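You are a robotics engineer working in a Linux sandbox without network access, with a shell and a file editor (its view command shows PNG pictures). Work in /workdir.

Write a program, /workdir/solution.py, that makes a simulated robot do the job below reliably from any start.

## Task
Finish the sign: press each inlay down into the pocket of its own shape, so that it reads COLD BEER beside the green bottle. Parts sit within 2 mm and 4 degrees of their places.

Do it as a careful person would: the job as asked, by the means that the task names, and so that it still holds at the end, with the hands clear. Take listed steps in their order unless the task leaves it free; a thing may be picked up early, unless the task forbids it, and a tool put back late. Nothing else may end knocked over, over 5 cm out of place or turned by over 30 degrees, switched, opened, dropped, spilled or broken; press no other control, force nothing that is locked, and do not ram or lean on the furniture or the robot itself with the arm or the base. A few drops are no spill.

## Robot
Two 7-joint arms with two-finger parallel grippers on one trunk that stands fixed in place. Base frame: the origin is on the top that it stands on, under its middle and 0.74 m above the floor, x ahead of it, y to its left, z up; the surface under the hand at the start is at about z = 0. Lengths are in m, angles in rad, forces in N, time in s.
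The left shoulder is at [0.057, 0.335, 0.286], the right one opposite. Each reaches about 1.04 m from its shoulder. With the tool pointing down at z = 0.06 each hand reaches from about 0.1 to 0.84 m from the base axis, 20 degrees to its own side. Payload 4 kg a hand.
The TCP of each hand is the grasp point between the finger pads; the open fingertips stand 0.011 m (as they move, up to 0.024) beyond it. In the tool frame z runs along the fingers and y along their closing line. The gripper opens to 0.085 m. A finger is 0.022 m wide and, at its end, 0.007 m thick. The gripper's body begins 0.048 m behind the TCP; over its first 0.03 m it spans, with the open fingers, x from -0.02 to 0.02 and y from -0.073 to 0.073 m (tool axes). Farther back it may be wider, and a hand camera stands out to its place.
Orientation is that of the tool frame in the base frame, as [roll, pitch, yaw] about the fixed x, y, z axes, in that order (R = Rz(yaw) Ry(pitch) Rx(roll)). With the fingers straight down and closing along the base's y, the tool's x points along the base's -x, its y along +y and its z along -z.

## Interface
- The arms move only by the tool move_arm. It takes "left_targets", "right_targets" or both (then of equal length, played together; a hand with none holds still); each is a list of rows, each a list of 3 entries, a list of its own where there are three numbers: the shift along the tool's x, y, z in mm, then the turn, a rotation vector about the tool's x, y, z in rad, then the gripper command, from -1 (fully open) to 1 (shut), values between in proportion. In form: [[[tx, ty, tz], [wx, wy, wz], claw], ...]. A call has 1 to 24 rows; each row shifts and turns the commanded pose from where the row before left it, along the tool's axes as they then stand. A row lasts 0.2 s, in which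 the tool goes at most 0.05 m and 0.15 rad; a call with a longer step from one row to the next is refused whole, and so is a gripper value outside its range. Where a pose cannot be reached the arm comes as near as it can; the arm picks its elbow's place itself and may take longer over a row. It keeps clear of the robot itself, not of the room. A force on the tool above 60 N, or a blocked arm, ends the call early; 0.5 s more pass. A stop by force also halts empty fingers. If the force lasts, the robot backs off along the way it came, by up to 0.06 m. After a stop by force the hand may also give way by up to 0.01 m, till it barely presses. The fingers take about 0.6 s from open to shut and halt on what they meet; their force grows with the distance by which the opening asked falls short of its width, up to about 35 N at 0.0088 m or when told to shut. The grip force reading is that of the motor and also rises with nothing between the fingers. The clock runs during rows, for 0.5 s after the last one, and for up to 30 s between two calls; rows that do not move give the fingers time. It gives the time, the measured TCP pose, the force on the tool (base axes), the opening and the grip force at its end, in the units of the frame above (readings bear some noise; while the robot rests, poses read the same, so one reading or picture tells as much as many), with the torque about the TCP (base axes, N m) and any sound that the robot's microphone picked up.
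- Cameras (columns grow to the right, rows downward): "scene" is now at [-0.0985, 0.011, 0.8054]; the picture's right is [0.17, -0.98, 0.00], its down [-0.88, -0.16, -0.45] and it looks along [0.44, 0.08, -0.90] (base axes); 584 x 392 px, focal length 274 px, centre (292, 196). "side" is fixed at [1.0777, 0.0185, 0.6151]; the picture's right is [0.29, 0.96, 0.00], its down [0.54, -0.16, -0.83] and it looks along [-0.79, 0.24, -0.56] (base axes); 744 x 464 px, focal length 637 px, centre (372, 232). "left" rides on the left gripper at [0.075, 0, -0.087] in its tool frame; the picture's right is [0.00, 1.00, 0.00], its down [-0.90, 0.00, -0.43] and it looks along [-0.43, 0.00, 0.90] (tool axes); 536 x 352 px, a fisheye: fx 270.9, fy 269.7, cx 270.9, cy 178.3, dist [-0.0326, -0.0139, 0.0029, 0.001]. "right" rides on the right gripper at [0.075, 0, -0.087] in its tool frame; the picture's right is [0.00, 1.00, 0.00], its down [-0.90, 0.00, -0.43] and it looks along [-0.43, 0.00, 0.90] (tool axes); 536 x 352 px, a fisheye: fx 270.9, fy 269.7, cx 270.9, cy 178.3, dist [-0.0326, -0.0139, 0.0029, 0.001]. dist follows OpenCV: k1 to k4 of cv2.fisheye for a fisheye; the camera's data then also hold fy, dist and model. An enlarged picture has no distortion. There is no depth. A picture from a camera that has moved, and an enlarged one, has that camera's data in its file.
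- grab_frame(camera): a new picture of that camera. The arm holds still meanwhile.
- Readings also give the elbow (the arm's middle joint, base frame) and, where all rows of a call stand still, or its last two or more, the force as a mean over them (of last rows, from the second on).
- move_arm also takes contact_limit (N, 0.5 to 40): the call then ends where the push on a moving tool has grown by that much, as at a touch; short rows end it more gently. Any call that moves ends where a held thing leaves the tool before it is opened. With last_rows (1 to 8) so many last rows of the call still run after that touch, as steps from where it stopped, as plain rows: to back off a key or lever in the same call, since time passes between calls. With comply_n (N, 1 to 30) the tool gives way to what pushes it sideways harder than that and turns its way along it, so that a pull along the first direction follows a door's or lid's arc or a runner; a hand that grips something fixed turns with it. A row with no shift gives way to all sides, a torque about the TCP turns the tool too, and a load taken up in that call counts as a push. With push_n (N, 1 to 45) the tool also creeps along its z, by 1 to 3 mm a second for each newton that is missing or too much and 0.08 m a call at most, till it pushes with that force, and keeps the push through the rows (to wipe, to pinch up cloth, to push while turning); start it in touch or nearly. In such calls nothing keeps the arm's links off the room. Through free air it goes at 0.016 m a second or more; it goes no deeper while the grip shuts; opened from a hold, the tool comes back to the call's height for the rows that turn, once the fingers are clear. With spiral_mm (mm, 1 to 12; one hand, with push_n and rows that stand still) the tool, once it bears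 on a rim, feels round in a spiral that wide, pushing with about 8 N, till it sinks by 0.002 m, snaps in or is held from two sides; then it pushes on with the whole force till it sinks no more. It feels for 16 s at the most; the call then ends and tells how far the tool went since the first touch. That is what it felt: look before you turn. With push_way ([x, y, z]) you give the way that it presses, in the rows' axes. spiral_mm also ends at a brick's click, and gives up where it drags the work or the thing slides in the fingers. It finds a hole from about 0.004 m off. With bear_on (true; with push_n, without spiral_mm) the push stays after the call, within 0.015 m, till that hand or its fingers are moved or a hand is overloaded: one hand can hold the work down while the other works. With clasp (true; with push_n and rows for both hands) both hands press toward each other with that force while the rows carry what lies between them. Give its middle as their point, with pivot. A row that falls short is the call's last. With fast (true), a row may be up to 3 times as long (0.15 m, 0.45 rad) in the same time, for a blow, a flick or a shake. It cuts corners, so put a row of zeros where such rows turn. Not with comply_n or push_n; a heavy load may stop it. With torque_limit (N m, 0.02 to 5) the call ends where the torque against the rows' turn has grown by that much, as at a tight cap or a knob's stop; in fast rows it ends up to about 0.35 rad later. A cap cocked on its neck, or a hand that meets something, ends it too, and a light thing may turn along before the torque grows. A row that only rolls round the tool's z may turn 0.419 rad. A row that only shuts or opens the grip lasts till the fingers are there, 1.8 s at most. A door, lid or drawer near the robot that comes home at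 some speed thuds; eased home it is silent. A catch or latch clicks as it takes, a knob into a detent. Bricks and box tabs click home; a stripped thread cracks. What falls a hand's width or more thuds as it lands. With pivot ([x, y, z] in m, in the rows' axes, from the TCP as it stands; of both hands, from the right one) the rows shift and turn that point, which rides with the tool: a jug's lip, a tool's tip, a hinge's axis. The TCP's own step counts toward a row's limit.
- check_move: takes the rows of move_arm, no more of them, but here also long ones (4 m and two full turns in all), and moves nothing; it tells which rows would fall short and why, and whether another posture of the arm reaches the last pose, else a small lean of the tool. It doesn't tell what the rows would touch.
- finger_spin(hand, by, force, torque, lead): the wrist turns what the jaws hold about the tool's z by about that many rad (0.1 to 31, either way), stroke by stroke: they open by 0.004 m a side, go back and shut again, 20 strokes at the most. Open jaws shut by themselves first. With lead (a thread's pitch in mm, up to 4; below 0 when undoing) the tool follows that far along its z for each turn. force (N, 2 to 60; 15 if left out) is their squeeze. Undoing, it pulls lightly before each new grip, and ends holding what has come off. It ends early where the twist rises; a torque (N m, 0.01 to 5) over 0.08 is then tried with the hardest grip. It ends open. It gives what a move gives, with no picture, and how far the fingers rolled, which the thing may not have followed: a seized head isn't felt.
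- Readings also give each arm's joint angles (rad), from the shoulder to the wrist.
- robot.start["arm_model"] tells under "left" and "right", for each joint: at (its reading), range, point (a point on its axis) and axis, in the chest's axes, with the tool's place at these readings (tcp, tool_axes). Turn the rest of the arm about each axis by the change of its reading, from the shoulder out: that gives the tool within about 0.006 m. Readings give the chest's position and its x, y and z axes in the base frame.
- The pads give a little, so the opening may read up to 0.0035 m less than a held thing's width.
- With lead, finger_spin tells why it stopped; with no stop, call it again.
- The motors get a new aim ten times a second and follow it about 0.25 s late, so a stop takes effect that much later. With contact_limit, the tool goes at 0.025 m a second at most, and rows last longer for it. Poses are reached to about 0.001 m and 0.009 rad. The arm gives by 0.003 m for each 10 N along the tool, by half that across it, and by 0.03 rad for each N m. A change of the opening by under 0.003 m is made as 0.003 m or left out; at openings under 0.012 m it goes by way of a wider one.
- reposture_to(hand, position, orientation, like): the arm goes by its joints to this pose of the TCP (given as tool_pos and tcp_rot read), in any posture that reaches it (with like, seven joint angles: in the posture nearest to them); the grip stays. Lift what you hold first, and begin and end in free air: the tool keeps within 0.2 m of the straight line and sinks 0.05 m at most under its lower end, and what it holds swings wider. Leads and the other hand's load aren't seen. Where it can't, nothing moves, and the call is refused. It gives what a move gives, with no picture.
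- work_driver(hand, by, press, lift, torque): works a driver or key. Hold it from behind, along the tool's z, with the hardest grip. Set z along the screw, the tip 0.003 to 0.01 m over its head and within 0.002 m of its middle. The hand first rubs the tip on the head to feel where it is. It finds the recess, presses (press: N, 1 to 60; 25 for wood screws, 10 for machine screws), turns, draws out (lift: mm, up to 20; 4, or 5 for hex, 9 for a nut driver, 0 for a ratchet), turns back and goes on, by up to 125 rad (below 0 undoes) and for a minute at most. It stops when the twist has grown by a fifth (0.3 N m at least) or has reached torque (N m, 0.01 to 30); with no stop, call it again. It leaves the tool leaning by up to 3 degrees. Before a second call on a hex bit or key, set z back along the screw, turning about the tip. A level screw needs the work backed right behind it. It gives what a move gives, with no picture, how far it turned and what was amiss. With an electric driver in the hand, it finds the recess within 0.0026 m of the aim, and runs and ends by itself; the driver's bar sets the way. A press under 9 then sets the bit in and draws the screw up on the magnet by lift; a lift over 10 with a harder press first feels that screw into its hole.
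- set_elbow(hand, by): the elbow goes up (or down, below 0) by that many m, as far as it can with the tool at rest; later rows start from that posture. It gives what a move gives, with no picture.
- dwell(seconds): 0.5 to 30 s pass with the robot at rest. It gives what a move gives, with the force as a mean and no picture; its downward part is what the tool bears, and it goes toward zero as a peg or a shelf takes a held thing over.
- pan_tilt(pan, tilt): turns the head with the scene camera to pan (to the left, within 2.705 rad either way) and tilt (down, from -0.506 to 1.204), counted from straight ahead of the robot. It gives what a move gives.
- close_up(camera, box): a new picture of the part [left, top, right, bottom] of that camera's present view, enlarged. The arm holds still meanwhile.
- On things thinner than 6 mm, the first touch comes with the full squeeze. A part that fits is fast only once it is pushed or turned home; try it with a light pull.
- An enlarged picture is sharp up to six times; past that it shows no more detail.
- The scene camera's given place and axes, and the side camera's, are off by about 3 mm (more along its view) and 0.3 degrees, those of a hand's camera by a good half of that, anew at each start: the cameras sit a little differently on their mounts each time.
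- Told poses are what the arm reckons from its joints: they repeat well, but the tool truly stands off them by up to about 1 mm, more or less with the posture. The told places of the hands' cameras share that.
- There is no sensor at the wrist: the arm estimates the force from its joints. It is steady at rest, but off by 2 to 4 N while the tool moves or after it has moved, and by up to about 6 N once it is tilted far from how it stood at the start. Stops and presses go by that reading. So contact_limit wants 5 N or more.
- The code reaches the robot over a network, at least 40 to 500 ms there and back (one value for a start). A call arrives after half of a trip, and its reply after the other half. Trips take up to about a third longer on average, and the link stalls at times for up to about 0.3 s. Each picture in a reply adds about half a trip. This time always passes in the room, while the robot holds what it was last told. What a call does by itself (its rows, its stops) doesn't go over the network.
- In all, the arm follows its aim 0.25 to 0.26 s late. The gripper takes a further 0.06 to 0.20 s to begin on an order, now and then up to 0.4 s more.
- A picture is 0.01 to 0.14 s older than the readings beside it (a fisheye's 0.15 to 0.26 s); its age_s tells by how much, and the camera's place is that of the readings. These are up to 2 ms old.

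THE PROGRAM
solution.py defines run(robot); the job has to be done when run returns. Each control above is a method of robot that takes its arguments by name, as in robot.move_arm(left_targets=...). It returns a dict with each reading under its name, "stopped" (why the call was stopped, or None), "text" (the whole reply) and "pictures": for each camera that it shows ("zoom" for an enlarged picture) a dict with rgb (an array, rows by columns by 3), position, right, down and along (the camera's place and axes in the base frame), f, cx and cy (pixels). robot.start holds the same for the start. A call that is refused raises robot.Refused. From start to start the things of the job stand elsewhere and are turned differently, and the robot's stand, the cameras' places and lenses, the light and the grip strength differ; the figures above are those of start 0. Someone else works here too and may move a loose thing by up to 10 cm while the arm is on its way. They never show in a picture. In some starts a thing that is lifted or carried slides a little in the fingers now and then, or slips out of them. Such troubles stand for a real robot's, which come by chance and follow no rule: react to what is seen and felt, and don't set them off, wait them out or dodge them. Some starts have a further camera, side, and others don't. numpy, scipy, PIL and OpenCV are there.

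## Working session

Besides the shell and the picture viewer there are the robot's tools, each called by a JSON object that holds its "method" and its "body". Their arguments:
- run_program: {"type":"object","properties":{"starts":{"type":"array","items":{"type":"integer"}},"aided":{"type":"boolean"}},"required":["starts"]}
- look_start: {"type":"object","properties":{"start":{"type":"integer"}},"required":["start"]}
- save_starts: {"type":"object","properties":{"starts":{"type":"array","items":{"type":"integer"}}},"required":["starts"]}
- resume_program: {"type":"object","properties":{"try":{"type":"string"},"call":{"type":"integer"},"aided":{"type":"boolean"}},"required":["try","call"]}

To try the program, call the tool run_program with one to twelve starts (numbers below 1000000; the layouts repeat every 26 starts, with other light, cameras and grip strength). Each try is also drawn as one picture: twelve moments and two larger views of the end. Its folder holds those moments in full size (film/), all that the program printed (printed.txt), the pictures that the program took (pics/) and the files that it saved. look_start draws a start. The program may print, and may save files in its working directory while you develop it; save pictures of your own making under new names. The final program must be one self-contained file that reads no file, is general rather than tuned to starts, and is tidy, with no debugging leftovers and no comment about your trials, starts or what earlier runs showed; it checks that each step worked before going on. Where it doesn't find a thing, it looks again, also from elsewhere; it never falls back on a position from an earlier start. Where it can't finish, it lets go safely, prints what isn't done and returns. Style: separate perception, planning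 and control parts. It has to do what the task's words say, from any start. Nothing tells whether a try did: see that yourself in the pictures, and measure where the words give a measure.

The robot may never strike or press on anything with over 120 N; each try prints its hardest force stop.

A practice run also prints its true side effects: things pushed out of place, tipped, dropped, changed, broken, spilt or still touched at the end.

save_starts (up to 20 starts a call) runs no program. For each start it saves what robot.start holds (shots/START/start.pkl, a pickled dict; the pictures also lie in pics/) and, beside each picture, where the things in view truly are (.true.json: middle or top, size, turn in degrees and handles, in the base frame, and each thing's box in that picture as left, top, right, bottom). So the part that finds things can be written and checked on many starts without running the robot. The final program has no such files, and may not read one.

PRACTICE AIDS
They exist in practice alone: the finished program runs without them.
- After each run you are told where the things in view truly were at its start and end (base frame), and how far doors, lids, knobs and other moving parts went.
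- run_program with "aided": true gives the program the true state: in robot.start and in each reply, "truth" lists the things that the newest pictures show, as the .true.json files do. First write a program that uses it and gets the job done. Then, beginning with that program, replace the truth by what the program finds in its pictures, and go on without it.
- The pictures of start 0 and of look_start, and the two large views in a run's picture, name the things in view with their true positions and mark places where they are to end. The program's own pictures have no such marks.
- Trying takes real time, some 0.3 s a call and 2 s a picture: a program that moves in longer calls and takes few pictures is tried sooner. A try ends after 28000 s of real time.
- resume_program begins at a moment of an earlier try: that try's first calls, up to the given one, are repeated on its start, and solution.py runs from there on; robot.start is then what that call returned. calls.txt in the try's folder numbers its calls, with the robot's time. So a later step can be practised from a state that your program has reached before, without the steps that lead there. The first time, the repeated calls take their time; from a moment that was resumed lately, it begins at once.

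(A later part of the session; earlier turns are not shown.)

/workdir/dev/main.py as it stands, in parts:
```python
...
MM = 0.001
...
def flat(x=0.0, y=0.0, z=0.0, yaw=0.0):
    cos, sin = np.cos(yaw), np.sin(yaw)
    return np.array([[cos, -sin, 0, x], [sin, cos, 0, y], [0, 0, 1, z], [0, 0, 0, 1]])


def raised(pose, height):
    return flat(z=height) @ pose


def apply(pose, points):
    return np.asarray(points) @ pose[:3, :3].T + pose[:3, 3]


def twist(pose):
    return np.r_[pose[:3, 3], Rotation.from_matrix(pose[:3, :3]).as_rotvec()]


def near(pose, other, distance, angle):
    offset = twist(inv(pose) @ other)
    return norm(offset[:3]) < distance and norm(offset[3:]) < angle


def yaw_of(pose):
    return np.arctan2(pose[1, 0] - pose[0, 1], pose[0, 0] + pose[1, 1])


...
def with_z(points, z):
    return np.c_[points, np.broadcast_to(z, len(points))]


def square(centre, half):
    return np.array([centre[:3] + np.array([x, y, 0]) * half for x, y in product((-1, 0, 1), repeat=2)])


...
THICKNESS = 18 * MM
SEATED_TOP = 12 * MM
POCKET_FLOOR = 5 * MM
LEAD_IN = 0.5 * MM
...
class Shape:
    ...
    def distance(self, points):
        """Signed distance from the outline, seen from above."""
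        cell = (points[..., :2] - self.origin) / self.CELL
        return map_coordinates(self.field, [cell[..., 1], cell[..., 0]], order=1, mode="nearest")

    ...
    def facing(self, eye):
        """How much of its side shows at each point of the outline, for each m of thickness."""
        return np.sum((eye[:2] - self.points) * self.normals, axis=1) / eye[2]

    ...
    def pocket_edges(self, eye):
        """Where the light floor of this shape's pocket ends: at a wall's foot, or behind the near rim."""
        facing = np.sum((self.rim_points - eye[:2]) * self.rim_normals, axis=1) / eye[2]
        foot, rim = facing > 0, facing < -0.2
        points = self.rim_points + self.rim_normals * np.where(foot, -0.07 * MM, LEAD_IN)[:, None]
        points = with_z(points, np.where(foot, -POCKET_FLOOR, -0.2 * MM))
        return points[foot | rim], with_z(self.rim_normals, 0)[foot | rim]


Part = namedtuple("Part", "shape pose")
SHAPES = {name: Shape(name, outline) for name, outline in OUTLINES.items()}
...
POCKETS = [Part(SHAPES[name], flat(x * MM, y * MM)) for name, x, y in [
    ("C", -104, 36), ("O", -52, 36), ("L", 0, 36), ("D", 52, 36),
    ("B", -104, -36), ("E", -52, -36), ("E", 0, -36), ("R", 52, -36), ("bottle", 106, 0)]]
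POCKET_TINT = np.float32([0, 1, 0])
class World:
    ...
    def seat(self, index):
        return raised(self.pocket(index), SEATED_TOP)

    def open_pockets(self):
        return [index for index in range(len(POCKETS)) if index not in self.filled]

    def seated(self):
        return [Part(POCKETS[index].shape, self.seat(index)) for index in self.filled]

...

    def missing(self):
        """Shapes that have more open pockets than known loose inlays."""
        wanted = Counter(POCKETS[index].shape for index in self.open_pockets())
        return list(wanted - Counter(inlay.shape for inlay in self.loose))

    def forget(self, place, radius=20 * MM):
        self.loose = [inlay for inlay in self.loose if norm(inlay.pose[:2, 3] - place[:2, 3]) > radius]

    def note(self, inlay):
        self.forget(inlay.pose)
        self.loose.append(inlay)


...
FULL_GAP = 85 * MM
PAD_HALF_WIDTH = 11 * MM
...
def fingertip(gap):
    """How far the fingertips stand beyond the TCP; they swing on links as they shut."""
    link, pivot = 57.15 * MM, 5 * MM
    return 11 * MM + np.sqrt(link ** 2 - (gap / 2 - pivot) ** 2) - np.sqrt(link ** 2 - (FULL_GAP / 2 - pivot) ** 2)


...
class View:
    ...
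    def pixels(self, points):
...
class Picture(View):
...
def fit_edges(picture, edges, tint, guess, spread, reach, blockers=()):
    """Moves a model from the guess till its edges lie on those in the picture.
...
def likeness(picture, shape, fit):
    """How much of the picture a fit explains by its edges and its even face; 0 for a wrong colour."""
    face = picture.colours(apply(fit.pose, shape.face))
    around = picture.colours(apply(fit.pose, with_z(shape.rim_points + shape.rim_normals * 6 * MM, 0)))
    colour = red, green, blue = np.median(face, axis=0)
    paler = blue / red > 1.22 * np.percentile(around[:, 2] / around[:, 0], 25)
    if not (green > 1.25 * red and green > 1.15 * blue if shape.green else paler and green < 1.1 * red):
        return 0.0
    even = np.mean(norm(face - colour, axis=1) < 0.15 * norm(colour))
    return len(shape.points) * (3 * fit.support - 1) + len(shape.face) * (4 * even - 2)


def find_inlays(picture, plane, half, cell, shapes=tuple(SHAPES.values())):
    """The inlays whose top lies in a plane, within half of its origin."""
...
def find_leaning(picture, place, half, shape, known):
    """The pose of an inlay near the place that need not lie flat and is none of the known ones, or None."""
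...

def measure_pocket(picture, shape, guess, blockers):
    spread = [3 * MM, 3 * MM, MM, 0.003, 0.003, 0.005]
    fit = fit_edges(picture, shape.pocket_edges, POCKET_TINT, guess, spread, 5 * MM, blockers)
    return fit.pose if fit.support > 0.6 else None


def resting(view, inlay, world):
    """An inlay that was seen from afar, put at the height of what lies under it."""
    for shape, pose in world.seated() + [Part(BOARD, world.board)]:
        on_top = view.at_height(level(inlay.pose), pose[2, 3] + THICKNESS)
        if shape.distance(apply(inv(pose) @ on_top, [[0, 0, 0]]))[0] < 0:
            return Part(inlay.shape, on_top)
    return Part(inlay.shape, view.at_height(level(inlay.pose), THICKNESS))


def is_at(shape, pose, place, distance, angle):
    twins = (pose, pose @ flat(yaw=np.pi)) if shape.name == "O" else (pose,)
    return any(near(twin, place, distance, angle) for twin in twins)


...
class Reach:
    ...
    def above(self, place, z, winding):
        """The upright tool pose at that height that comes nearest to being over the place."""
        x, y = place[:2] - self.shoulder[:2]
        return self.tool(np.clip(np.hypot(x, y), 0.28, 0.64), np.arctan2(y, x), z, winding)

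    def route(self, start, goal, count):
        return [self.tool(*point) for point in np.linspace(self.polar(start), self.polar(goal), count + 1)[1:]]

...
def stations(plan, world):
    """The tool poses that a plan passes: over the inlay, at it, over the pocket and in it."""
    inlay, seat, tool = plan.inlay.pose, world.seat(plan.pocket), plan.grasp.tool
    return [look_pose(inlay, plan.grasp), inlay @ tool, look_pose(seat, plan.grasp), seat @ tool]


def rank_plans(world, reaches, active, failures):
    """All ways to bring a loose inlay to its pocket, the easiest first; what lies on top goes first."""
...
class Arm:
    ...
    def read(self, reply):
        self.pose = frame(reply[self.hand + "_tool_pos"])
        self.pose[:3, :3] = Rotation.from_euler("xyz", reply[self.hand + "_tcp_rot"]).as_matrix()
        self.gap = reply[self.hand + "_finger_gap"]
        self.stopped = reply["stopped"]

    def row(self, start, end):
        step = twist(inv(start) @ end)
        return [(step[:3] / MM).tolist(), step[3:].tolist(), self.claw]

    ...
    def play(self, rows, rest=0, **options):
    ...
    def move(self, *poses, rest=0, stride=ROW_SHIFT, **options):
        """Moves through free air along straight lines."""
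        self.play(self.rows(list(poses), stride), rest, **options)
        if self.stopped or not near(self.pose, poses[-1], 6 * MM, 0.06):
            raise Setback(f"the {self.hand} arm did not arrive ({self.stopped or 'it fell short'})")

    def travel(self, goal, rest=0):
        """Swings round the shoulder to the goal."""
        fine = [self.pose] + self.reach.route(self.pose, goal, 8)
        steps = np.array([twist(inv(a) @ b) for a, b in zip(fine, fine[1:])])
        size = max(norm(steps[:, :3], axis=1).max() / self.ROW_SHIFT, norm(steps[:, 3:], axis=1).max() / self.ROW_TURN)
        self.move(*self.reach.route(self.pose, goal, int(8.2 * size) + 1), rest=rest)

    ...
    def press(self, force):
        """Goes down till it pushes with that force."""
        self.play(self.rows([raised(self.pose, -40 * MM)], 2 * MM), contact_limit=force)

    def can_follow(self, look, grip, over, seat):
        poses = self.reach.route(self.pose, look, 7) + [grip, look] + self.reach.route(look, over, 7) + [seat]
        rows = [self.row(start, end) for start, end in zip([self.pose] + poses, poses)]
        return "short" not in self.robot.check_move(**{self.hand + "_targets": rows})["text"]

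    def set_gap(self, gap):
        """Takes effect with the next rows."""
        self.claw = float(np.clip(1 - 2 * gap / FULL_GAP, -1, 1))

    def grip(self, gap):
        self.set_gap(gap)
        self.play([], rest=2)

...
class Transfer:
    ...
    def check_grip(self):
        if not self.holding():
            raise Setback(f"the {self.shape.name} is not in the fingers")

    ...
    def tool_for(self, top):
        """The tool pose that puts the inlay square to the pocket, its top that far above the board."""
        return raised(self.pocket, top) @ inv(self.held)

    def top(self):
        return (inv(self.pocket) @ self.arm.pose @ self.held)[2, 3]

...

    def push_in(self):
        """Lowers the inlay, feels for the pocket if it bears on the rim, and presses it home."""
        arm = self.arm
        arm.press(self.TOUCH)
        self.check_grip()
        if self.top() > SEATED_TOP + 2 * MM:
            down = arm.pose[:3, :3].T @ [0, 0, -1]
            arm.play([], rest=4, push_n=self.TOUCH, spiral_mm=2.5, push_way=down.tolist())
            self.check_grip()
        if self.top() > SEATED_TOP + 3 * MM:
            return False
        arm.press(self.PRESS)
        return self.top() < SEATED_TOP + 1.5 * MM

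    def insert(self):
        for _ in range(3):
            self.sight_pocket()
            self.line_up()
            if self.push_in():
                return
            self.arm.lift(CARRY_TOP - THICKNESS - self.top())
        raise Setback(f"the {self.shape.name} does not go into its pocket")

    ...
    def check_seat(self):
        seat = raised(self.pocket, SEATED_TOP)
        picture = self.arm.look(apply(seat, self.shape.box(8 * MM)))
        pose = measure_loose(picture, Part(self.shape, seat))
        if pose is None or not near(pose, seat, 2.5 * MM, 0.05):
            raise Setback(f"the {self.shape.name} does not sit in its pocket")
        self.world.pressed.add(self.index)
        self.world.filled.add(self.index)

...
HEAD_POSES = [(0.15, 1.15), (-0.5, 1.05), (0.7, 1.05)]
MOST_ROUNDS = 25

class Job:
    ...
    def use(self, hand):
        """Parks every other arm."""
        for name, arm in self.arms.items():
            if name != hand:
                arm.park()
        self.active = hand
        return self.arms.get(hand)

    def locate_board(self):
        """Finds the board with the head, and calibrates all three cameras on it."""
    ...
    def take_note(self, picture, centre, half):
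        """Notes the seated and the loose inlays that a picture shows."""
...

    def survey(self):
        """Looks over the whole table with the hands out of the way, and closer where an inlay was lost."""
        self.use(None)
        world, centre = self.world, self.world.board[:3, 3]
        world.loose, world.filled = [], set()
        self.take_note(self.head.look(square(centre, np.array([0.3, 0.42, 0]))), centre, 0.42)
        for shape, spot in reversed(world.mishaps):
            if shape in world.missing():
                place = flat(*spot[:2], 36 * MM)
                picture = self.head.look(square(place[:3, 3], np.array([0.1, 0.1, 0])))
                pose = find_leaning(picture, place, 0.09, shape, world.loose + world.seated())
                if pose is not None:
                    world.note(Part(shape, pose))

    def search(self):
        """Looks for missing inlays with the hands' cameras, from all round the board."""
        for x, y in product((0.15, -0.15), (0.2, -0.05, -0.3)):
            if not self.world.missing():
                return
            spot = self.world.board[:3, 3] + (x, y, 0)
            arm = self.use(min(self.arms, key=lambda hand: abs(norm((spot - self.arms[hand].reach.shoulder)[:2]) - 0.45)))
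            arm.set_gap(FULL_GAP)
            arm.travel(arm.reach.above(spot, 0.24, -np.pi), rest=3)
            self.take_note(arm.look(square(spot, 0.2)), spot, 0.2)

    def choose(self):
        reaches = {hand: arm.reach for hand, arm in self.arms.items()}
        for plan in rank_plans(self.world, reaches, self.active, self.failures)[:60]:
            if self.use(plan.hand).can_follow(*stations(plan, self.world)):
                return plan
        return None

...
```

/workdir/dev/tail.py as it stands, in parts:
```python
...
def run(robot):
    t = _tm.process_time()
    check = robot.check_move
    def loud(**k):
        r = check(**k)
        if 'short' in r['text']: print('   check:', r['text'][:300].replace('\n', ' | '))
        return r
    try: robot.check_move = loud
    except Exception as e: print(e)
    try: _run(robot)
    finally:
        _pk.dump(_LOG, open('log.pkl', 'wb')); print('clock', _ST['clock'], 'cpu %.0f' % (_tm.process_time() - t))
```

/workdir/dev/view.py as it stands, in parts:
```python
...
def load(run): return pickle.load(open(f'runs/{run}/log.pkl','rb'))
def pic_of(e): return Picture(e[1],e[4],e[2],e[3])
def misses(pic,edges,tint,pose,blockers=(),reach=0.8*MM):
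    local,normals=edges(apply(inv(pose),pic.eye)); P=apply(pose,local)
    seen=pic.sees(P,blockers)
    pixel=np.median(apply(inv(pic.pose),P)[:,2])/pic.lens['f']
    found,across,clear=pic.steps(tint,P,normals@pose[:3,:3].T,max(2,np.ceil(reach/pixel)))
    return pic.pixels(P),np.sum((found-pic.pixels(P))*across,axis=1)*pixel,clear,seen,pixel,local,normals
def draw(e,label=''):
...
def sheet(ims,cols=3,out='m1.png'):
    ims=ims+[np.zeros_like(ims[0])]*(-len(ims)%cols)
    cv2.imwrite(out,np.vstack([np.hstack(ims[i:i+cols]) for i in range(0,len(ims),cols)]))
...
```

```bash
cd /workdir; python3 dev/view.py 010_start2 20 27 38 26 31 57; grep -v "check\|no route" runs/010_start6/printed.txt | grep -E "found|not|PLAN" | cut -c1-260 | head -8
```

```text
   found [('E', 419, 41, 18, -171), ('E', 452, 111, 18, 104), ('R', 260, -57, 18, 89), ('B', 370, 341, 18, 46), ('D', 450, -36, 18, -58), ('O', 114, -40, 17, 38), ('bottle', 191, 348, 18, 85), ('C', 472, 214, 18, -58), ('L', 476, 322, 18, -123)]
PLAN t=48 left ('E', 0, 0) cost 0.0 at [419.  41.  18.] room 11.5 q [-1.258, 0.232, 0.058, 1.787, -0.016, 1.126, 1.59]
the E is not in the fingers
   found [('E', 396, 92, 18, -167), ('E', 452, 111, 18, 104), ('R', 260, -57, 18, 89), ('B', 370, 341, 18, 46), ('D', 450, -36, 18, -58), ('D', 114, -41, 18, -142), ('bottle', 191, 348, 18, 85), ('C', 472, 214, 18, -58), ('L', 476, 322, 18, -123)]
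PLAN t=75 left ('E', 0, 3.141592653589793) cost 0.0 at [396.  92.  18.] room 11.5 q [-0.747, 0.255, 0.705, 1.803, -0.182, 1.148, -0.639]
PLAN t=122 left ('E', 0, 3.141592653589793) cost 0.0 at [452. 111.  18.] room 11.5 q [1.251, 0.506, 0.661, 2.101, -0.487, 0.682, -1.833]
PLAN t=156 left ('R', 0, 0) cost 0.0 at [260. -58.  18.] room 11.5 q [1.145, 0.454, 0.651, 2.199, -0.469, 0.632, -1.723]
PLAN t=188 left ('B', 0, 0) cost 0.0 at [370. 341.  18.] room 11.5 q [0.23, 0.375, -0.339, 2.274, 0.227, 0.511, 0.819]
```

View /workdir/m1.png

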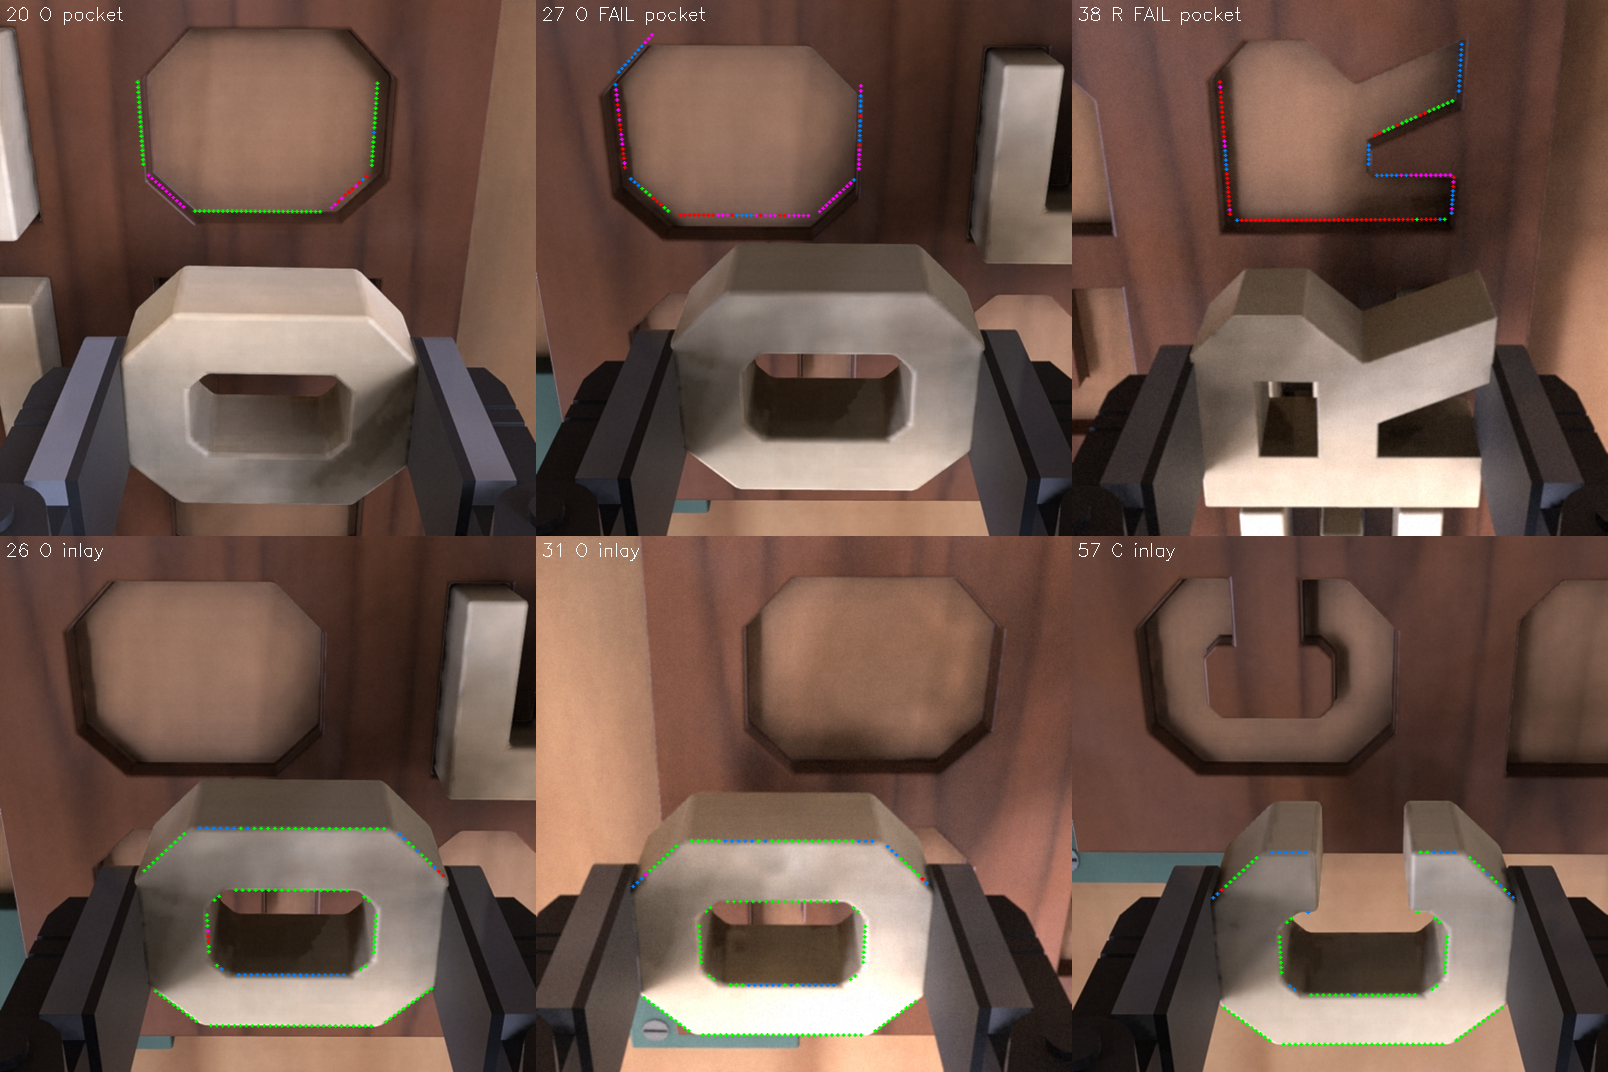

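```bash
cd /workdir; cat > dev/t11.py <<'EOF'
from view import *
import glob
rows=[]
for run in sorted(glob.glob('runs/010_*')):
  L=load(run[5:])
  for i,e in enumerate(L):
    if e[0]!='pocket': continue
    name,guess,pose,bl=e[5]; sh=SHAPES[name]; pic=pic_of(e); bl=[Part(SHAPES[n],p) for n,p in bl]
    if pose is None: continue
    f=fit_edges(pic,sh.pocket_edges,POCKET_TINT,pose,[3*MM,3*MM,MM,.003,.003,.005],0.5*MM,bl)
    if f.support<0.95: continue
    ed=lambda eye:(with_z(sh.rim_points,-2.5*MM),with_z(sh.rim_normals,0))
    q,m,c,s,px,local,n=misses(pic,ed,POCKET_TINT,f.pose,bl,reach=1.5*MM)
    eye=apply(inv(f.pose),pic.eye); facing=np.sum((local[:,:2]-eye[:2])*n[:,:2],axis=1)/eye[2]
    rows+=list(zip(facing[s&c],m[s&c]/MM))
rows=np.array(rows)
for lo in np.arange(-0.45,0.3,0.03):
    k=(rows[:,0]>lo)&(rows[:,0]<lo+0.03)
    if k.sum()>5: print('%.2f'%(lo+.015),k.sum(),np.percentile(rows[k,1],[10,30,50,70,90]))
L=load('010_start6'); ims=[]
for e in L:
    if e[0]=='find' and e[5][1]>0.3:
        pic=pic_of(e); c=pic.pixels(np.array([0.114,-0.041,0.018])).astype(int)
        ims.append(cv2.resize(e[1]['rgb'][c[1]-30:c[1]+30,c[0]-30:c[0]+30,::-1],None,fx=6,fy=6,interpolation=cv2.INTER_CUBIC))
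        for n,y in(('O',38),('D',-142),('D',38)):
            sh=SHAPES[n]; f=fit_edges(pic,sh.edges,sh.tint,flat(.114,-.041,.018,np.radians(y)),[5*MM,5*MM,2*MM,.01,.01,.1],3*MM)
            print(n,f.support,likeness(pic,sh,f),end='; ')
        print(e[1]['rgb'].shape,e[1]['f'])
cv2.imwrite('m2.png',np.hstack(ims))
EOF
python3 dev/t11.py
```

```text
-0.38 39 [-0.47 -0.44 -0.41 -0.32 -0.31]
-0.32 153 [-0.39 -0.3  -0.24 -0.21 -0.17]
-0.29 71 [-0.24 -0.16 -0.12 -0.09 -0.04]
-0.26 327 [-0.21 -0.11 -0.08 -0.05 -0.02]
-0.23 272 [-0.23 -0.09 -0.04 -0.01  0.03]
-0.20 192 [-0.78 -0.33  0.08  0.11  0.2 ]
-0.17 496 [-1.05  0.    0.12  0.17  0.23]
-0.14 600 [-1.34 -0.55 -0.13  0.17  0.29]
-0.11 267 [0.08 0.27 0.31 0.37 0.86]
-0.08 183 [-0.08  0.07  0.11  0.18  0.28]
-0.05 253 [-0.01  0.02  0.04  0.06  0.09]
-0.02 177 [-0.1  -0.05 -0.03  0.01  0.03]
0.01 126 [-0.16 -0.13 -0.1  -0.08 -0.01]
0.04 773 [-0.21 -0.17 -0.14 -0.11 -0.04]
0.07 41 [-0.34 -0.3  -0.22 -0.2   0.77]
0.10 14 [-0.78 -0.29 -0.28 -0.27 -0.26]
0.13 116 [-0.46 -0.44 -0.42 -0.4  -0.35]
0.16 1210 [-0.52 -0.49 -0.47 -0.44 -0.41]
0.19 210 [-0.56 -0.53 -0.51 -0.49 -0.45]
0.22 171 [-0.63 -0.6  -0.57 -0.54 -0.48]
0.25 101 [-0.72 -0.67 -0.64 -0.58 -0.42]
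0.28 224 [-0.85 -0.78 -0.75 -0.71 -0.64]
O 0.994535519125683 740.7868852459017; D 0.8915094339622641 729.6981132075472; D 0.8712871287128713 728.5940594059407; (392, 584, 3) 517.0
O 0.994535519125683 732.7868852459017; D 0.8867924528301887 746.6415094339623; D 0.8613861386138614 730.1782178217823; (392, 584, 3) 517.0
O 0.994535519125683 848.7868852459017; D 0.8962264150943396 792.754716981132; D 0.8613861386138614 758.1782178217821; (392, 584, 3) 517.0
O 0.11475409836065574 0.0; D 0.03773584905660377 0.0; D 0.13366336633663367 0.0; (392, 584, 3) 517.0
```

View /workdir/m2.png

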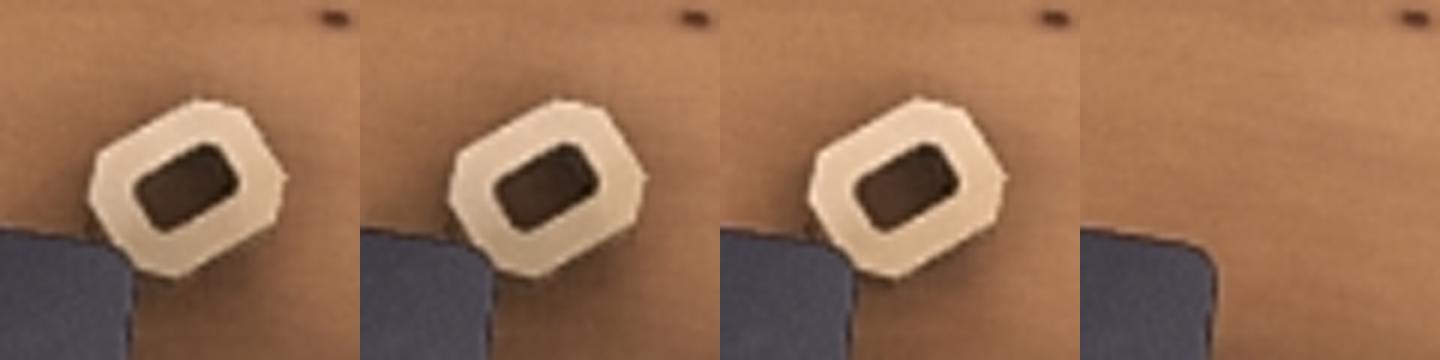

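```bash
cd /workdir; cat > dev/ed.py <<'EOF'
class Ed:
    def __init__(self,path): self.path=path; self.s=open(path).read()
    def rep(self,old,new):
        assert self.s.count(old)==1,(self.s.count(old),old)
        self.s=self.s.replace(old,new)
    def between(self,a,b,new):
        assert self.s.count(a)==1,(self.s.count(a),a)
        i=self.s.index(a); j=self.s.index(b,i) if b else len(self.s)
        self.s=self.s[:i]+new+self.s[j:]
    def save(self): open(self.path,'w').write(self.s)
EOF
cd dev; python3 - <<'EOF'
from ed import Ed
e=Ed('main.py')
e.between('        foot, rim = facing > 0, facing < -0.2','\n\nPart =','''        foot = facing > -0.095
        points = self.rim_points + self.rim_normals * np.where(foot, -0.07 * MM, LEAD_IN)[:, None]
        return with_z(points, np.where(foot, -POCKET_FLOOR, -0.2 * MM)), with_z(self.rim_normals, 0)
''')
e.between('def measure_pocket(','def resting','''def measure_pocket(picture, shape, guess, blockers):
    spread = [3 * MM, 3 * MM, MM, 0.003, 0.003, 0.005]
    starts = [guess @ flat(*offset) for offset in square([0, 0, 0], 2.5 * MM)]
    fits = [fit_edges(picture, shape.pocket_edges, POCKET_TINT, start, spread, 2 * MM, blockers) for start in starts]
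    best = max(fits, key=lambda fit: fit.support)
    return best.pose if best.support > 0.6 else None


''')
e.rep("len(shape.points) * (3 * fit.support - 1) + len(shape.face) * (4 * even - 2)","len(shape.points) * (5 * fit.support - 3) + len(shape.face) * (3 * even - 1.5)")
e.rep("< 0.15 * norm(colour)","< 0.18 * norm(colour)")
e.between('    def push_in(self):','    def insert(','''    def grip_depth(self):
        """How far the fingertips reach down the inlay's sides."""
        tips = [[x, 0, fingertip(self.grasp.width)] for x in (-PAD_HALF_WIDTH, PAD_HALF_WIDTH)]
        return -apply(inv(self.held), tips)[:, 2].min()

    def regrip(self):
        """Lets the inlay settle in its pocket and takes it anew, with the fingertips clear of the board."""
        self.arm.grip(self.grasp.width + 6 * MM)
        self.held = inv(self.grasp.tool)
        self.arm.move(self.tool_for(SEATED_TOP), rest=1)
        self.arm.grip(0)

    def push_in(self):
        """Lowers the inlay, feels for the pocket if it bears on the rim, and presses it home."""
        arm, lowest = self.arm, max(SEATED_TOP, self.grip_depth())
        arm.press(self.TOUCH)
        self.check_grip()
        if self.top() > lowest + 2 * MM:
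            down = arm.pose[:3, :3].T @ [0, 0, -1]
            arm.play([], rest=4, push_n=self.TOUCH, spiral_mm=2.5, push_way=down.tolist())
        if self.top() > lowest + 3 * MM:
            return False
        if lowest > SEATED_TOP:
            self.regrip()
        self.check_grip()
        arm.press(self.PRESS)
        return self.top() < SEATED_TOP + 1.5 * MM

''')
e.rep("if pose is None or not near(pose, seat, 2.5 * MM, 0.05):","if pose is None or not near(pose, seat, 4 * MM, 0.05) or pose[2, 3] > seat[2, 3] + 2.5 * MM:")
e.save()
EOF
cd ..; cat > dev/t12.py <<'EOF'
from view import *
import glob,time
rng=np.random.default_rng(0); bad=0;n=0; sups=[]; t=time.time()
for run in sorted(glob.glob('runs/010_*')):
  L=load(run[5:])
  for i,e in enumerate(L):
    if e[0]!='pocket': continue
    name,guess,pose,bl=e[5]; sh=SHAPES[name]; pic=pic_of(e); bl=[Part(SHAPES[n_],p) for n_,p in bl]
    a=measure_pocket(pic,sh,guess,bl)
    f=fit_edges(pic,sh.pocket_edges,POCKET_TINT,a,[3*MM,3*MM,MM,.003,.003,.005],0.5*MM,bl); sups.append(f.support)
    d=np.zeros(6) if pose is None else twist(inv(pose)@a)
    if pose is None or norm(d[:2])>0.3*MM or f.support<0.8: print(run,i,name,f.support,d[:3]/MM,twist(inv(guess)@a)[:3]/MM)
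    for k in range(3):
        b=measure_pocket(pic,sh,flat(*rng.uniform(-3.5,3.5,2)*MM,0)@raised(a,guess[2,3]-a[2,3]),bl); n+=1
        if b is None or norm((b-a)[:2,3])>0.3*MM: bad+=1; print('  bad',run,i,name,None if b is None else (b-a)[:3,3]/MM)
print(n,bad,np.percentile(sups,[0,10,50]),(time.time()-t)/n*.75)
EOF
python3 dev/t12.py;  python3 dev/t6.py 2>&1 | tail -12 | cut -c1-20
```

```text
runs/010_start0 20 B 0.7828947368421053 [ 0.03 -0.01 -0.03] [ 0.33  1.28 -0.09]
runs/010_start2 20 O 0.8823529411764706 [0.05 2.08 0.06] [-2.68  0.35 -0.12]
runs/010_start2 27 O 1.0 [0. 0. 0.] [-2.65  0.94 -0.25]
runs/010_start2 38 R 0.8729281767955801 [0. 0. 0.] [-0.56  0.67 -0.44]
runs/010_start2 64 B 0.9473684210526315 [ 0.36 -0.01 -0.06] [-2.66  0.66  0.56]
runs/010_start3 8 E 0.7622950819672131 [-0.01 -0.   -0.02] [-0.97  1.8  -0.5 ]
runs/010_start6 17 E 0.7377049180327869 [-0.01 -0.   -0.  ] [-0.66 -0.4  -0.1 ]
runs/010_start6 23 R 0.7734806629834254 [-0.02 -0.    0.03] [-0.89 -0.07  0.08]
180 0 [0.74 0.81 0.92] 0.16316868166128795
1 9 9 2.3 0.5 Cl0/0.
2 9 9 2.6 0.6 Cl0/0.
3 9 9 2.3 0.6 Cl0/0.
4 9 9 2.4 0.5 Ol0/0.
5 9 8 2.3 0.6 Cl0/0.
6 9 9 2.3 0.6 Cl0/0.
7 9 9 2.5 0.5 Cl0/0.
8 9 8 2.5 0.6 Cl0/0.
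9 9 9 2.5 0.5 Cl0/0.
10 9 9 2.4 0.5 Cl0/0
11 9 9 2.3 0.6 Cl0/0
12 9 9 2.2 0.5 Cl0/0
```

```bash
cd /workdir; cat dev/t6.py
```

```text
import sys,pickle,json,time,glob; sys.path.insert(0,'dev')
from main import *
np.set_printoptions(precision=2,suppress=True,linewidth=200)
reaches={'left':Reach([.06,.33,.2858]),'right':Reach([.06,-.33,.2858])}
for s in range(1,13):
    L=pickle.load(open(f'runs/007_start{s}/log.pkl','rb'))
    w=World(); w.board=flat(.285,.13,.018,np.pi/2)
    pic=Picture(L['all'],np.eye(4)); t=time.time()
    F=find_inlays(pic,flat(.285,.13,.018),.42,.002); t=time.time()-t
    for th in L['truth']:
        if 'inlay' in th['name']:
            n='bottle' if 'bottle' in th['name'] else th['name'][7].upper()
            w.loose.append(Part(SHAPES[n],flat(*th['centre'][:2],.018,np.radians(th['yaw']))))
    ok=sum(any(f.shape is i.shape and is_at(i.shape,f.pose,i.pose,.012,.05) for f in F) for i in w.loose)
    out=[];act=None; t2=time.time()
    while w.loose:
        P=rank_plans(w,reaches,act,Counter())
        if not P: out.append('STUCK'); break
        p=P[0]; act=p.hand
        out.append('%s%s%d/%.1f/%d'%(p.inlay.shape.name[0],p.hand[0],p.grasp.key[1],p.grasp.cost-1.5*p.grasp.key[1],finger_room(p.inlay,p.grasp,w)/MM))
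        w.forget(p.inlay.pose); w.filled.add(p.pocket)
    print(s,len(F),ok,'%.1f %.1f'%(t,time.time()-t2),' '.join(out))
```

```bash
cd /workdir; cat > dev/t13.py <<'EOF'
import sys,pickle; sys.path.insert(0,'dev')
import main
from main import *
np.set_printoptions(precision=2,suppress=True,linewidth=200)
ims=[]
lk=main.likeness; rec=[]
def l2(p,sh,f):
    v=lk(p,sh,f); rec.append((sh.name,f.pose,f.support,v)); return v
main.likeness=l2
for s in (5,8):
    L=pickle.load(open(f'runs/007_start{s}/log.pkl','rb')); rec.clear()
    pic=Picture(L['all'],np.eye(4))
    F=find_inlays(pic,flat(.285,.13,.018),.42,.002)
    for th in L['truth']:
        if 'inlay' in th['name']:
            n='bottle' if 'bottle' in th['name'] else th['name'][7].upper()
            T=flat(*th['centre'][:2],.018,np.radians(th['yaw']))
            if not any(f.shape.name==n and is_at(f.shape,f.pose,T,.012,.05) for f in F):
                print(s,n,T[:3,3],th['yaw'],[(f.shape.name,f.pose[:3,3]*1000,np.degrees(yaw_of(f.pose))) for f in F if norm(f.pose[:2,3]-T[:2,3])<.03])
                print([(r[0],round(np.degrees(yaw_of(r[1]))),round(r[2],2),round(r[3])) for r in rec if norm(r[1][:2,3]-T[:2,3])<.02])
                c=pic.pixels(T[:3,3]).astype(int)
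                ims.append(cv2.resize(L['all']['rgb'][max(0,c[1]-30):c[1]+30,c[0]-30:c[0]+30,::-1],(360,360),interpolation=cv2.INTER_CUBIC))
cv2.imwrite('m2.png',np.hstack(ims))
EOF
python3 dev/t13.py
```

```text
5 bottle [0.12 0.21 0.02] -108.0 [('bottle', array([106.73, 205.95,  18.03]), np.float64(-104.95971381673746))]
[('bottle', -105, np.float64(0.51), 801), ('bottle', 70, np.float64(0.18), -67)]
8 C [0.49 0.22 0.02] -75.0 [('O', array([486.09, 219.86,  17.87]), np.float64(105.97997817513384))]
[('C', -76, np.float64(1.0), 664), ('C', 105, np.float64(0.88), 487), ('O', 106, np.float64(1.0), 677), ('O', -74, np.float64(1.0), 677), ('D', 103, np.float64(0.94), 641), ('D', -75, np.float64(0.89), 577)]
```

```bash
cd /workdir/dev; python3 - <<'EOF'
from ed import Ed
e=Ed('main.py')
e.between('    def missing(self):','    def forget(','''    def lack(self, shape):
        """How many more open pockets than known loose inlays there are of a shape."""
        wanted = sum(POCKETS[index].shape is shape for index in self.open_pockets())
        return wanted - sum(inlay.shape is shape for inlay in self.loose)

    def missing(self):
        return [shape for shape in SHAPES.values() if self.lack(shape) > 0]

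''')
e.between('    def survey(self):','    def choose(','''    def survey(self):
        """Looks over the table with the hands out of the way, and closer where the count doesn't come out."""
        self.use(None)
        world, centre = self.world, self.world.board[:3, 3]
        world.loose, world.filled = [], set()
        self.take_note(self.head.look(square(centre, [0.3, 0.42, 0])), centre, 0.42)
        for shape, pose in [inlay for inlay in world.loose if world.lack(inlay.shape) < 0]:
            world.forget(pose)
            self.take_note(self.head.look(square(pose[:3, 3], [0.1, 0.1, 0])), pose[:3, 3], norm(shape.half) + 0.02)
        for shape, spot in reversed(world.mishaps):
            if world.lack(shape) > 0:
                picture, place = self.head.look(square(spot, [0.1, 0.1, 0])), flat(*spot[:2], 2 * THICKNESS)
                pose = find_leaning(picture, place, 0.09, shape, world.loose + world.seated())
                if pose is not None:
                    world.note(Part(shape, pose))

    def search(self):
        """Looks for missing inlays with the hands' cameras, from all round the board."""
        centre = self.world.board[:3, 3]
        for offset, hand in product(SEARCH_OFFSETS, self.arms):
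            arm, spot = self.arms[hand], centre + offset
            vantage = arm.reach.above(centre + np.multiply(offset, 0.6), 0.24, -np.pi)
            if self.world.missing() and self.use(hand).can_follow(arm.reach.route(arm.pose, vantage, 8)):
                arm.set_gap(FULL_GAP)
                arm.travel(vantage, rest=3)
                self.take_note(arm.look(square(spot, [0.2, 0.2, 0])), spot, 0.2)

''')
e.rep('''MOST_ROUNDS = 25''','''SEARCH_OFFSETS = [(x, y, 0) for x in (-0.15, 0.15) for y in (0.18, -0.07, -0.32)]
MOST_ROUNDS = 25''')
e.between('    def can_follow(','    def set_gap','''    def can_follow(self, poses):
        rows = [self.row(start, end) for start, end in zip([self.pose] + poses, poses)]
        return "short" not in self.robot.check_move(**{self.hand + "_targets": rows})["text"]

''')
e.rep('''            if self.use(plan.hand).can_follow(*stations(plan, self.world)):
''','''            arm = self.use(plan.hand)
            look, grip, over, seat = stations(plan, self.world)
            there, back = arm.reach.route(arm.pose, look, 7), arm.reach.route(look, over, 7)
            if arm.can_follow(there + [grip, look] + back + [seat]):
''')
e.save()
EOF
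cd ..; cat > dev/exp2.py <<'EOF'

def _run(robot):
    job = Job(robot); job.locate_board(); job.survey()
    w = job.world
    class Always(list):
        def __bool__(self): return True
    w.missing = lambda: Always()
    job.search()
    w.loose = []
    arm = job.use('right')
    arm.travel(arm.reach.above(np.array([0.3, 0.1]), 0.1, -np.pi))
    job.use('right')
    arm.set_gap(0.048); arm.play([], rest=3)
    bottle = SHAPES['bottle']; out = []
    import builtins
    for r, way, yaw in product((0.10, 0.125, 0.15), (-1.5, -1.0, -0.5, 0.0), np.arange(4) * np.pi / 4):
        yaw += way
        pose = flat(0.057 + r * np.cos(way), 0.335 + r * np.sin(way), THICKNESS, yaw)
        d = bottle.distance(apply(inv(pose), [[0.057, 0.335, 0]]))[0]
        P = apply(pose, with_z(bottle.points, 0)); d = norm(P[:, :2] - [0.057, 0.335], axis=1).min()
        if d < 0.07: continue
        w.loose = [Part(bottle, pose)]
        plans = rank_plans(w, {h: a.reach for h, a in job.arms.items()}, 'right', Counter())
        res = None
        for k, plan in enumerate([p for p in plans if p.hand == 'right']):
            look, grip, over, seat = stations(plan, w)
            there, back = arm.reach.route(arm.pose, look, 7), arm.reach.route(look, over, 7)
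            if _cf(arm, there + [grip, look] + back + [seat]): res = (k, plan.grasp.key, round(plan.grasp.cost, 1)); break
        print('B r %.3f way %.1f yaw %.2f d %.0f' % (r, way, yaw - way, d / MM), len(plans), 'left', sum(p.hand == 'left' for p in plans), res)
def _cf(self, poses):
    rows = [self.row(start, end) for start, end in zip([self.pose] + poses, poses)]
    return "short" not in type(self.robot).check_move(self.robot, **{self.hand + "_targets": rows})["text"] if False else "short" not in _ST['check'](**{self.hand + "_targets": rows})["text"]
EOF
sed -i "s/^    check = robot.check_move$/    check = _ST['check'] = robot.check_move/" dev/tail.py
cat dev/main.py dev/tail.py dev/exp2.py > solution.py; python3 -c "import solution"
```

```text
(no output)
```

{"method": "run_program", "body": {"starts": [2]}}

```text
start 2: the program ran to its end; ended at 242 s after 250 calls; force stops 0; side effects: none; picture: runs/011_start2/film.png
truly, at the start (base frame, m): letter-c inlay middle [0.443, 0.191, 0.009], turned -107.0 degrees; letter-o inlay middle [0.262, -0.132, 0.009], turned 15.0 degrees; letter-l inlay middle [0.466, 0.3, 0.009], turned -110.0 degrees; letter-d inlay middle [0.427, 0.033, 0.009], turned -167.0 degrees; letter-b inlay middle [0.337, 0.327, 0.009], turned 160.0 degrees; letter-e inlay middle [0.504, 0.056, 0.009], turned 11.0 degrees; letter-e inlay middle [0.424, 0.116, 0.009], turned 117.0 degrees; letter-r inlay middle [0.425, -0.06, 0.009], turned -59.0 degrees; bottle-shaped inlay middle [0.156, 0.283, 0.009], turned 164.0 degrees; sign board middle [0.285, 0.13, 0.009], turned 90.0 degrees
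truly, at the end (base frame, m): letter-c inlay middle [0.443, 0.191, 0.009], turned -107.0 degrees; letter-o inlay middle [0.262, -0.132, 0.009], turned 15.0 degrees; letter-l inlay middle [0.466, 0.3, 0.009], turned -110.0 degrees; letter-d inlay middle [0.427, 0.033, 0.009], turned -167.0 degrees; letter-b inlay middle [0.337, 0.327, 0.009], turned 160.0 degrees; letter-e inlay middle [0.504, 0.056, 0.009], turned 11.0 degrees; letter-e inlay middle [0.424, 0.116, 0.009], turned 117.0 degrees; letter-r inlay middle [0.425, -0.06, 0.009], turned -59.0 degrees; bottle-shaped inlay middle [0.156, 0.283, 0.009], turned 164.0 degrees; sign board middle [0.285, 0.13, 0.009], turned 90.0 degrees
5)]
B r 0.100 way -1.5 yaw 0.00 d 83 42 left 0 (34, ('bottle', 2, 3.141592653589793), 5.4)
B r 0.100 way -1.0 yaw 0.00 d 83 42 left 0 (34, ('bottle', 2, 3.141592653589793), 5.4)
B r 0.100 way -0.5 yaw 0.00 d 83 36 left 0 (23, ('bottle', 1, 0), 3.9)
B r 0.100 way 0.0 yaw 0.00 d 83 14 left 0 (12, ('bottle', 1, 3.141592653589793), 5.1)
B r 0.125 way -1.5 yaw 0.00 d 108 42 left 0 (14, ('bottle', 1, 3.141592653589793), 2.7)
B r 0.125 way -1.5 yaw 0.79 d 86 46 left 4 (2, ('bottle', 0, 0), 1.2)
B r 0.125 way -1.5 yaw 2.36 d 86 46 left 4 (0, ('bottle', 0, 0), 0.0)
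B r 0.125 way -1.0 yaw 0.00 d 108 42 left 0 (7, ('bottle', 1, 3.141592653589793), 1.5)
B r 0.125 way -1.0 yaw 0.79 d 86 24 left 4 (2, ('bottle', 0, 3.141592653589793), 1.2)
B r 0.125 way -1.0 yaw 2.36 d 86 46 left 4 (0, ('bottle', 0, 0), 0.0)
B r 0.125 way -0.5 yaw 0.00 d 108 36 left 0 (1, ('bottle', 1, 3.141592653589793), 1.5)
B r 0.125 way -0.5 yaw 0.79 d 86 22 left 2 (7, ('bottle', 2, 0), 5.4)
B r 0.125 way -0.5 yaw 2.36 d 86 20 left 0 (0, ('bottle', 0, 0), 1.2)
B r 0.125 way 0.0 yaw 0.00 d 108 13 left 0 (2, ('bottle', 0, 3.141592653589793), 2.4)
B r 0.125 way 0.0 yaw 0.79 d 86 24 left 2 (0, ('bottle', 0, 0), 0.0)
B r 0.125 way 0.0 yaw 2.36 d 86 30 left 4 (0, ('bottle', 0, 0), 0.0)
B r 0.150 way -1.5 yaw 0.00 d 133 42 left 0 (1, ('bottle', 0, 3.141592653589793), 0.0)
B r 0.150 way -1.5 yaw 0.79 d 109 48 left 6 (1, ('bottle', 0, 3.141592653589793), 0.0)
B r 0.150 way -1.5 yaw 1.57 d 90 26 left 5 (3, ('bottle', 1, 3.141592653589793), 1.5)
B r 0.150 way -1.5 yaw 2.36 d 109 48 left 6 (0, ('bottle', 0, 0), 0.0)
B r 0.150 way -1.0 yaw 0.00 d 133 42 left 0 (0, ('bottle', 0, 0), 0.0)
B r 0.150 way -1.0 yaw 0.79 d 109 26 left 6 (0, ('bottle', 0, 3.141592653589793), 0.0)
B r 0.150 way -1.0 yaw 1.57 d 90 47 left 5 (0, ('bottle', 0, 0), 0.0)
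B r 0.150 way -1.0 yaw 2.36 d 109 48 left 6 (0, ('bottle', 0, 0), 0.0)
B r 0.150 way -0.5 yaw 0.00 d 133 16 left 0 (0, ('bottle', 1, 3.141592653589793), 1.5)
B r 0.150 way -0.5 yaw 0.79 d 109 10 left 0 (1, ('bottle', 2, 0), 3.0)
B r 0.150 way -0.5 yaw 1.57 d 90 15 left 1 (2, ('bottle', 2, 0), 4.2)
B r 0.150 way -0.5 yaw 2.36 d 109 14 left 0 (0, ('bottle', 2, 0), 3.0)
B r 0.150 way 0.0 yaw 0.00 d 133 18 left 0 (0, ('bottle', 0, 3.141592653589793), 0.0)
B r 0.150 way 0.0 yaw 0.79 d 109 24 left 2 (0, ('bottle', 0, 0), 0.0)
B r 0.150 way 0.0 yaw 1.57 d 90 43 left 5 (0, ('bottle', 0, 0), 0.0)
B r 0.150 way 0.0 yaw 2.36 d 109 32 left 6 (0, ('bottle', 0, 0), 0.0)
clock 194.5 cpu 13
```

```bash
cd /workdir; grep -v "^B r" runs/011_start2/printed.txt | cut -c1-330; cat > dev/v5.py <<'EOF'
from view import *
L=load(sys.argv[1]); ims=[]
for e in L:
    if e[0]=='find' and e[5][1]>0.1 and e[2] is not None: 
        ims.append(cv2.resize(draw(e),(400,400)))
sheet(ims,4)
EOF
python3 dev/v5.py 011_start2
```

```text
mount [-0.6  0.7  2.6  0.2  1.1  0.6] board [ 285.3  127.7   18.     0.     0.  1569.3] [array([ 0. , -0. ,  0. ,  0.6,  4. , -0.1]), array([-0. ,  0. , -0. , -2.3,  4.3,  0.1])]
mount [ 0.1  2.1  0.1 -0.8  1.6  0.8] board [ 285.4  130.1   18.     0.     0.  1569. ] [array([ 0. ,  0. ,  0.1,  0.8,  3.3, -0.6]), array([-0. , -0. , -0.1, -1.1,  2.6,  0.6])]
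   found [('bottle', 155, 284, 19, 164), ('E', 424, 116, 19, 117), ('B', 338, 328, 18, 160), ('E', 505, 55, 18, 10), ('D', 428, 33, 18, -168), ('O', 262, -133, 18, 14), ('R', 426, -61, 18, -59), ('C', 444, 190, 18, -107), ('L', 467, 301, 18, -109)]
   found [('bottle', 156, 281, 18, 164)]
   found [('bottle', 156, 283, 18, 164)]
   found []
   found []
   found [('O', 262, -134, 17, 14)]
   found [('O', 262, -130, 21, 15)]
   found [('B', 337, 325, 18, 160), ('C', 443, 188, 18, -108), ('L', 466, 298, 18, -110)]
   found [('B', 338, 327, 20, 160), ('O', 443, 191, 19, 73), ('L', 466, 300, 18, -110)]
   found [('E', 504, 53, 18, 11), ('E', 424, 113, 18, 117), ('D', 427, 31, 19, -167), ('R', 425, -63, 20, -59), ('C', 443, 187, 18, -108)]
   found [('E', 424, 115, 20, 118), ('L', 504, 55, 19, 11), ('D', 426, 34, 19, -169), ('R', 426, -61, 19, -59), ('C', 443, 190, 19, -107), ('O', 263, -130, 20, 15)]
   found [('R', 425, -63, 18, -59), ('O', 262, -134, 18, 14)]
   found [('R', 426, -63, 18, -59), ('O', 264, -131, 19, 15)]
clock 194.5 cpu 13
```

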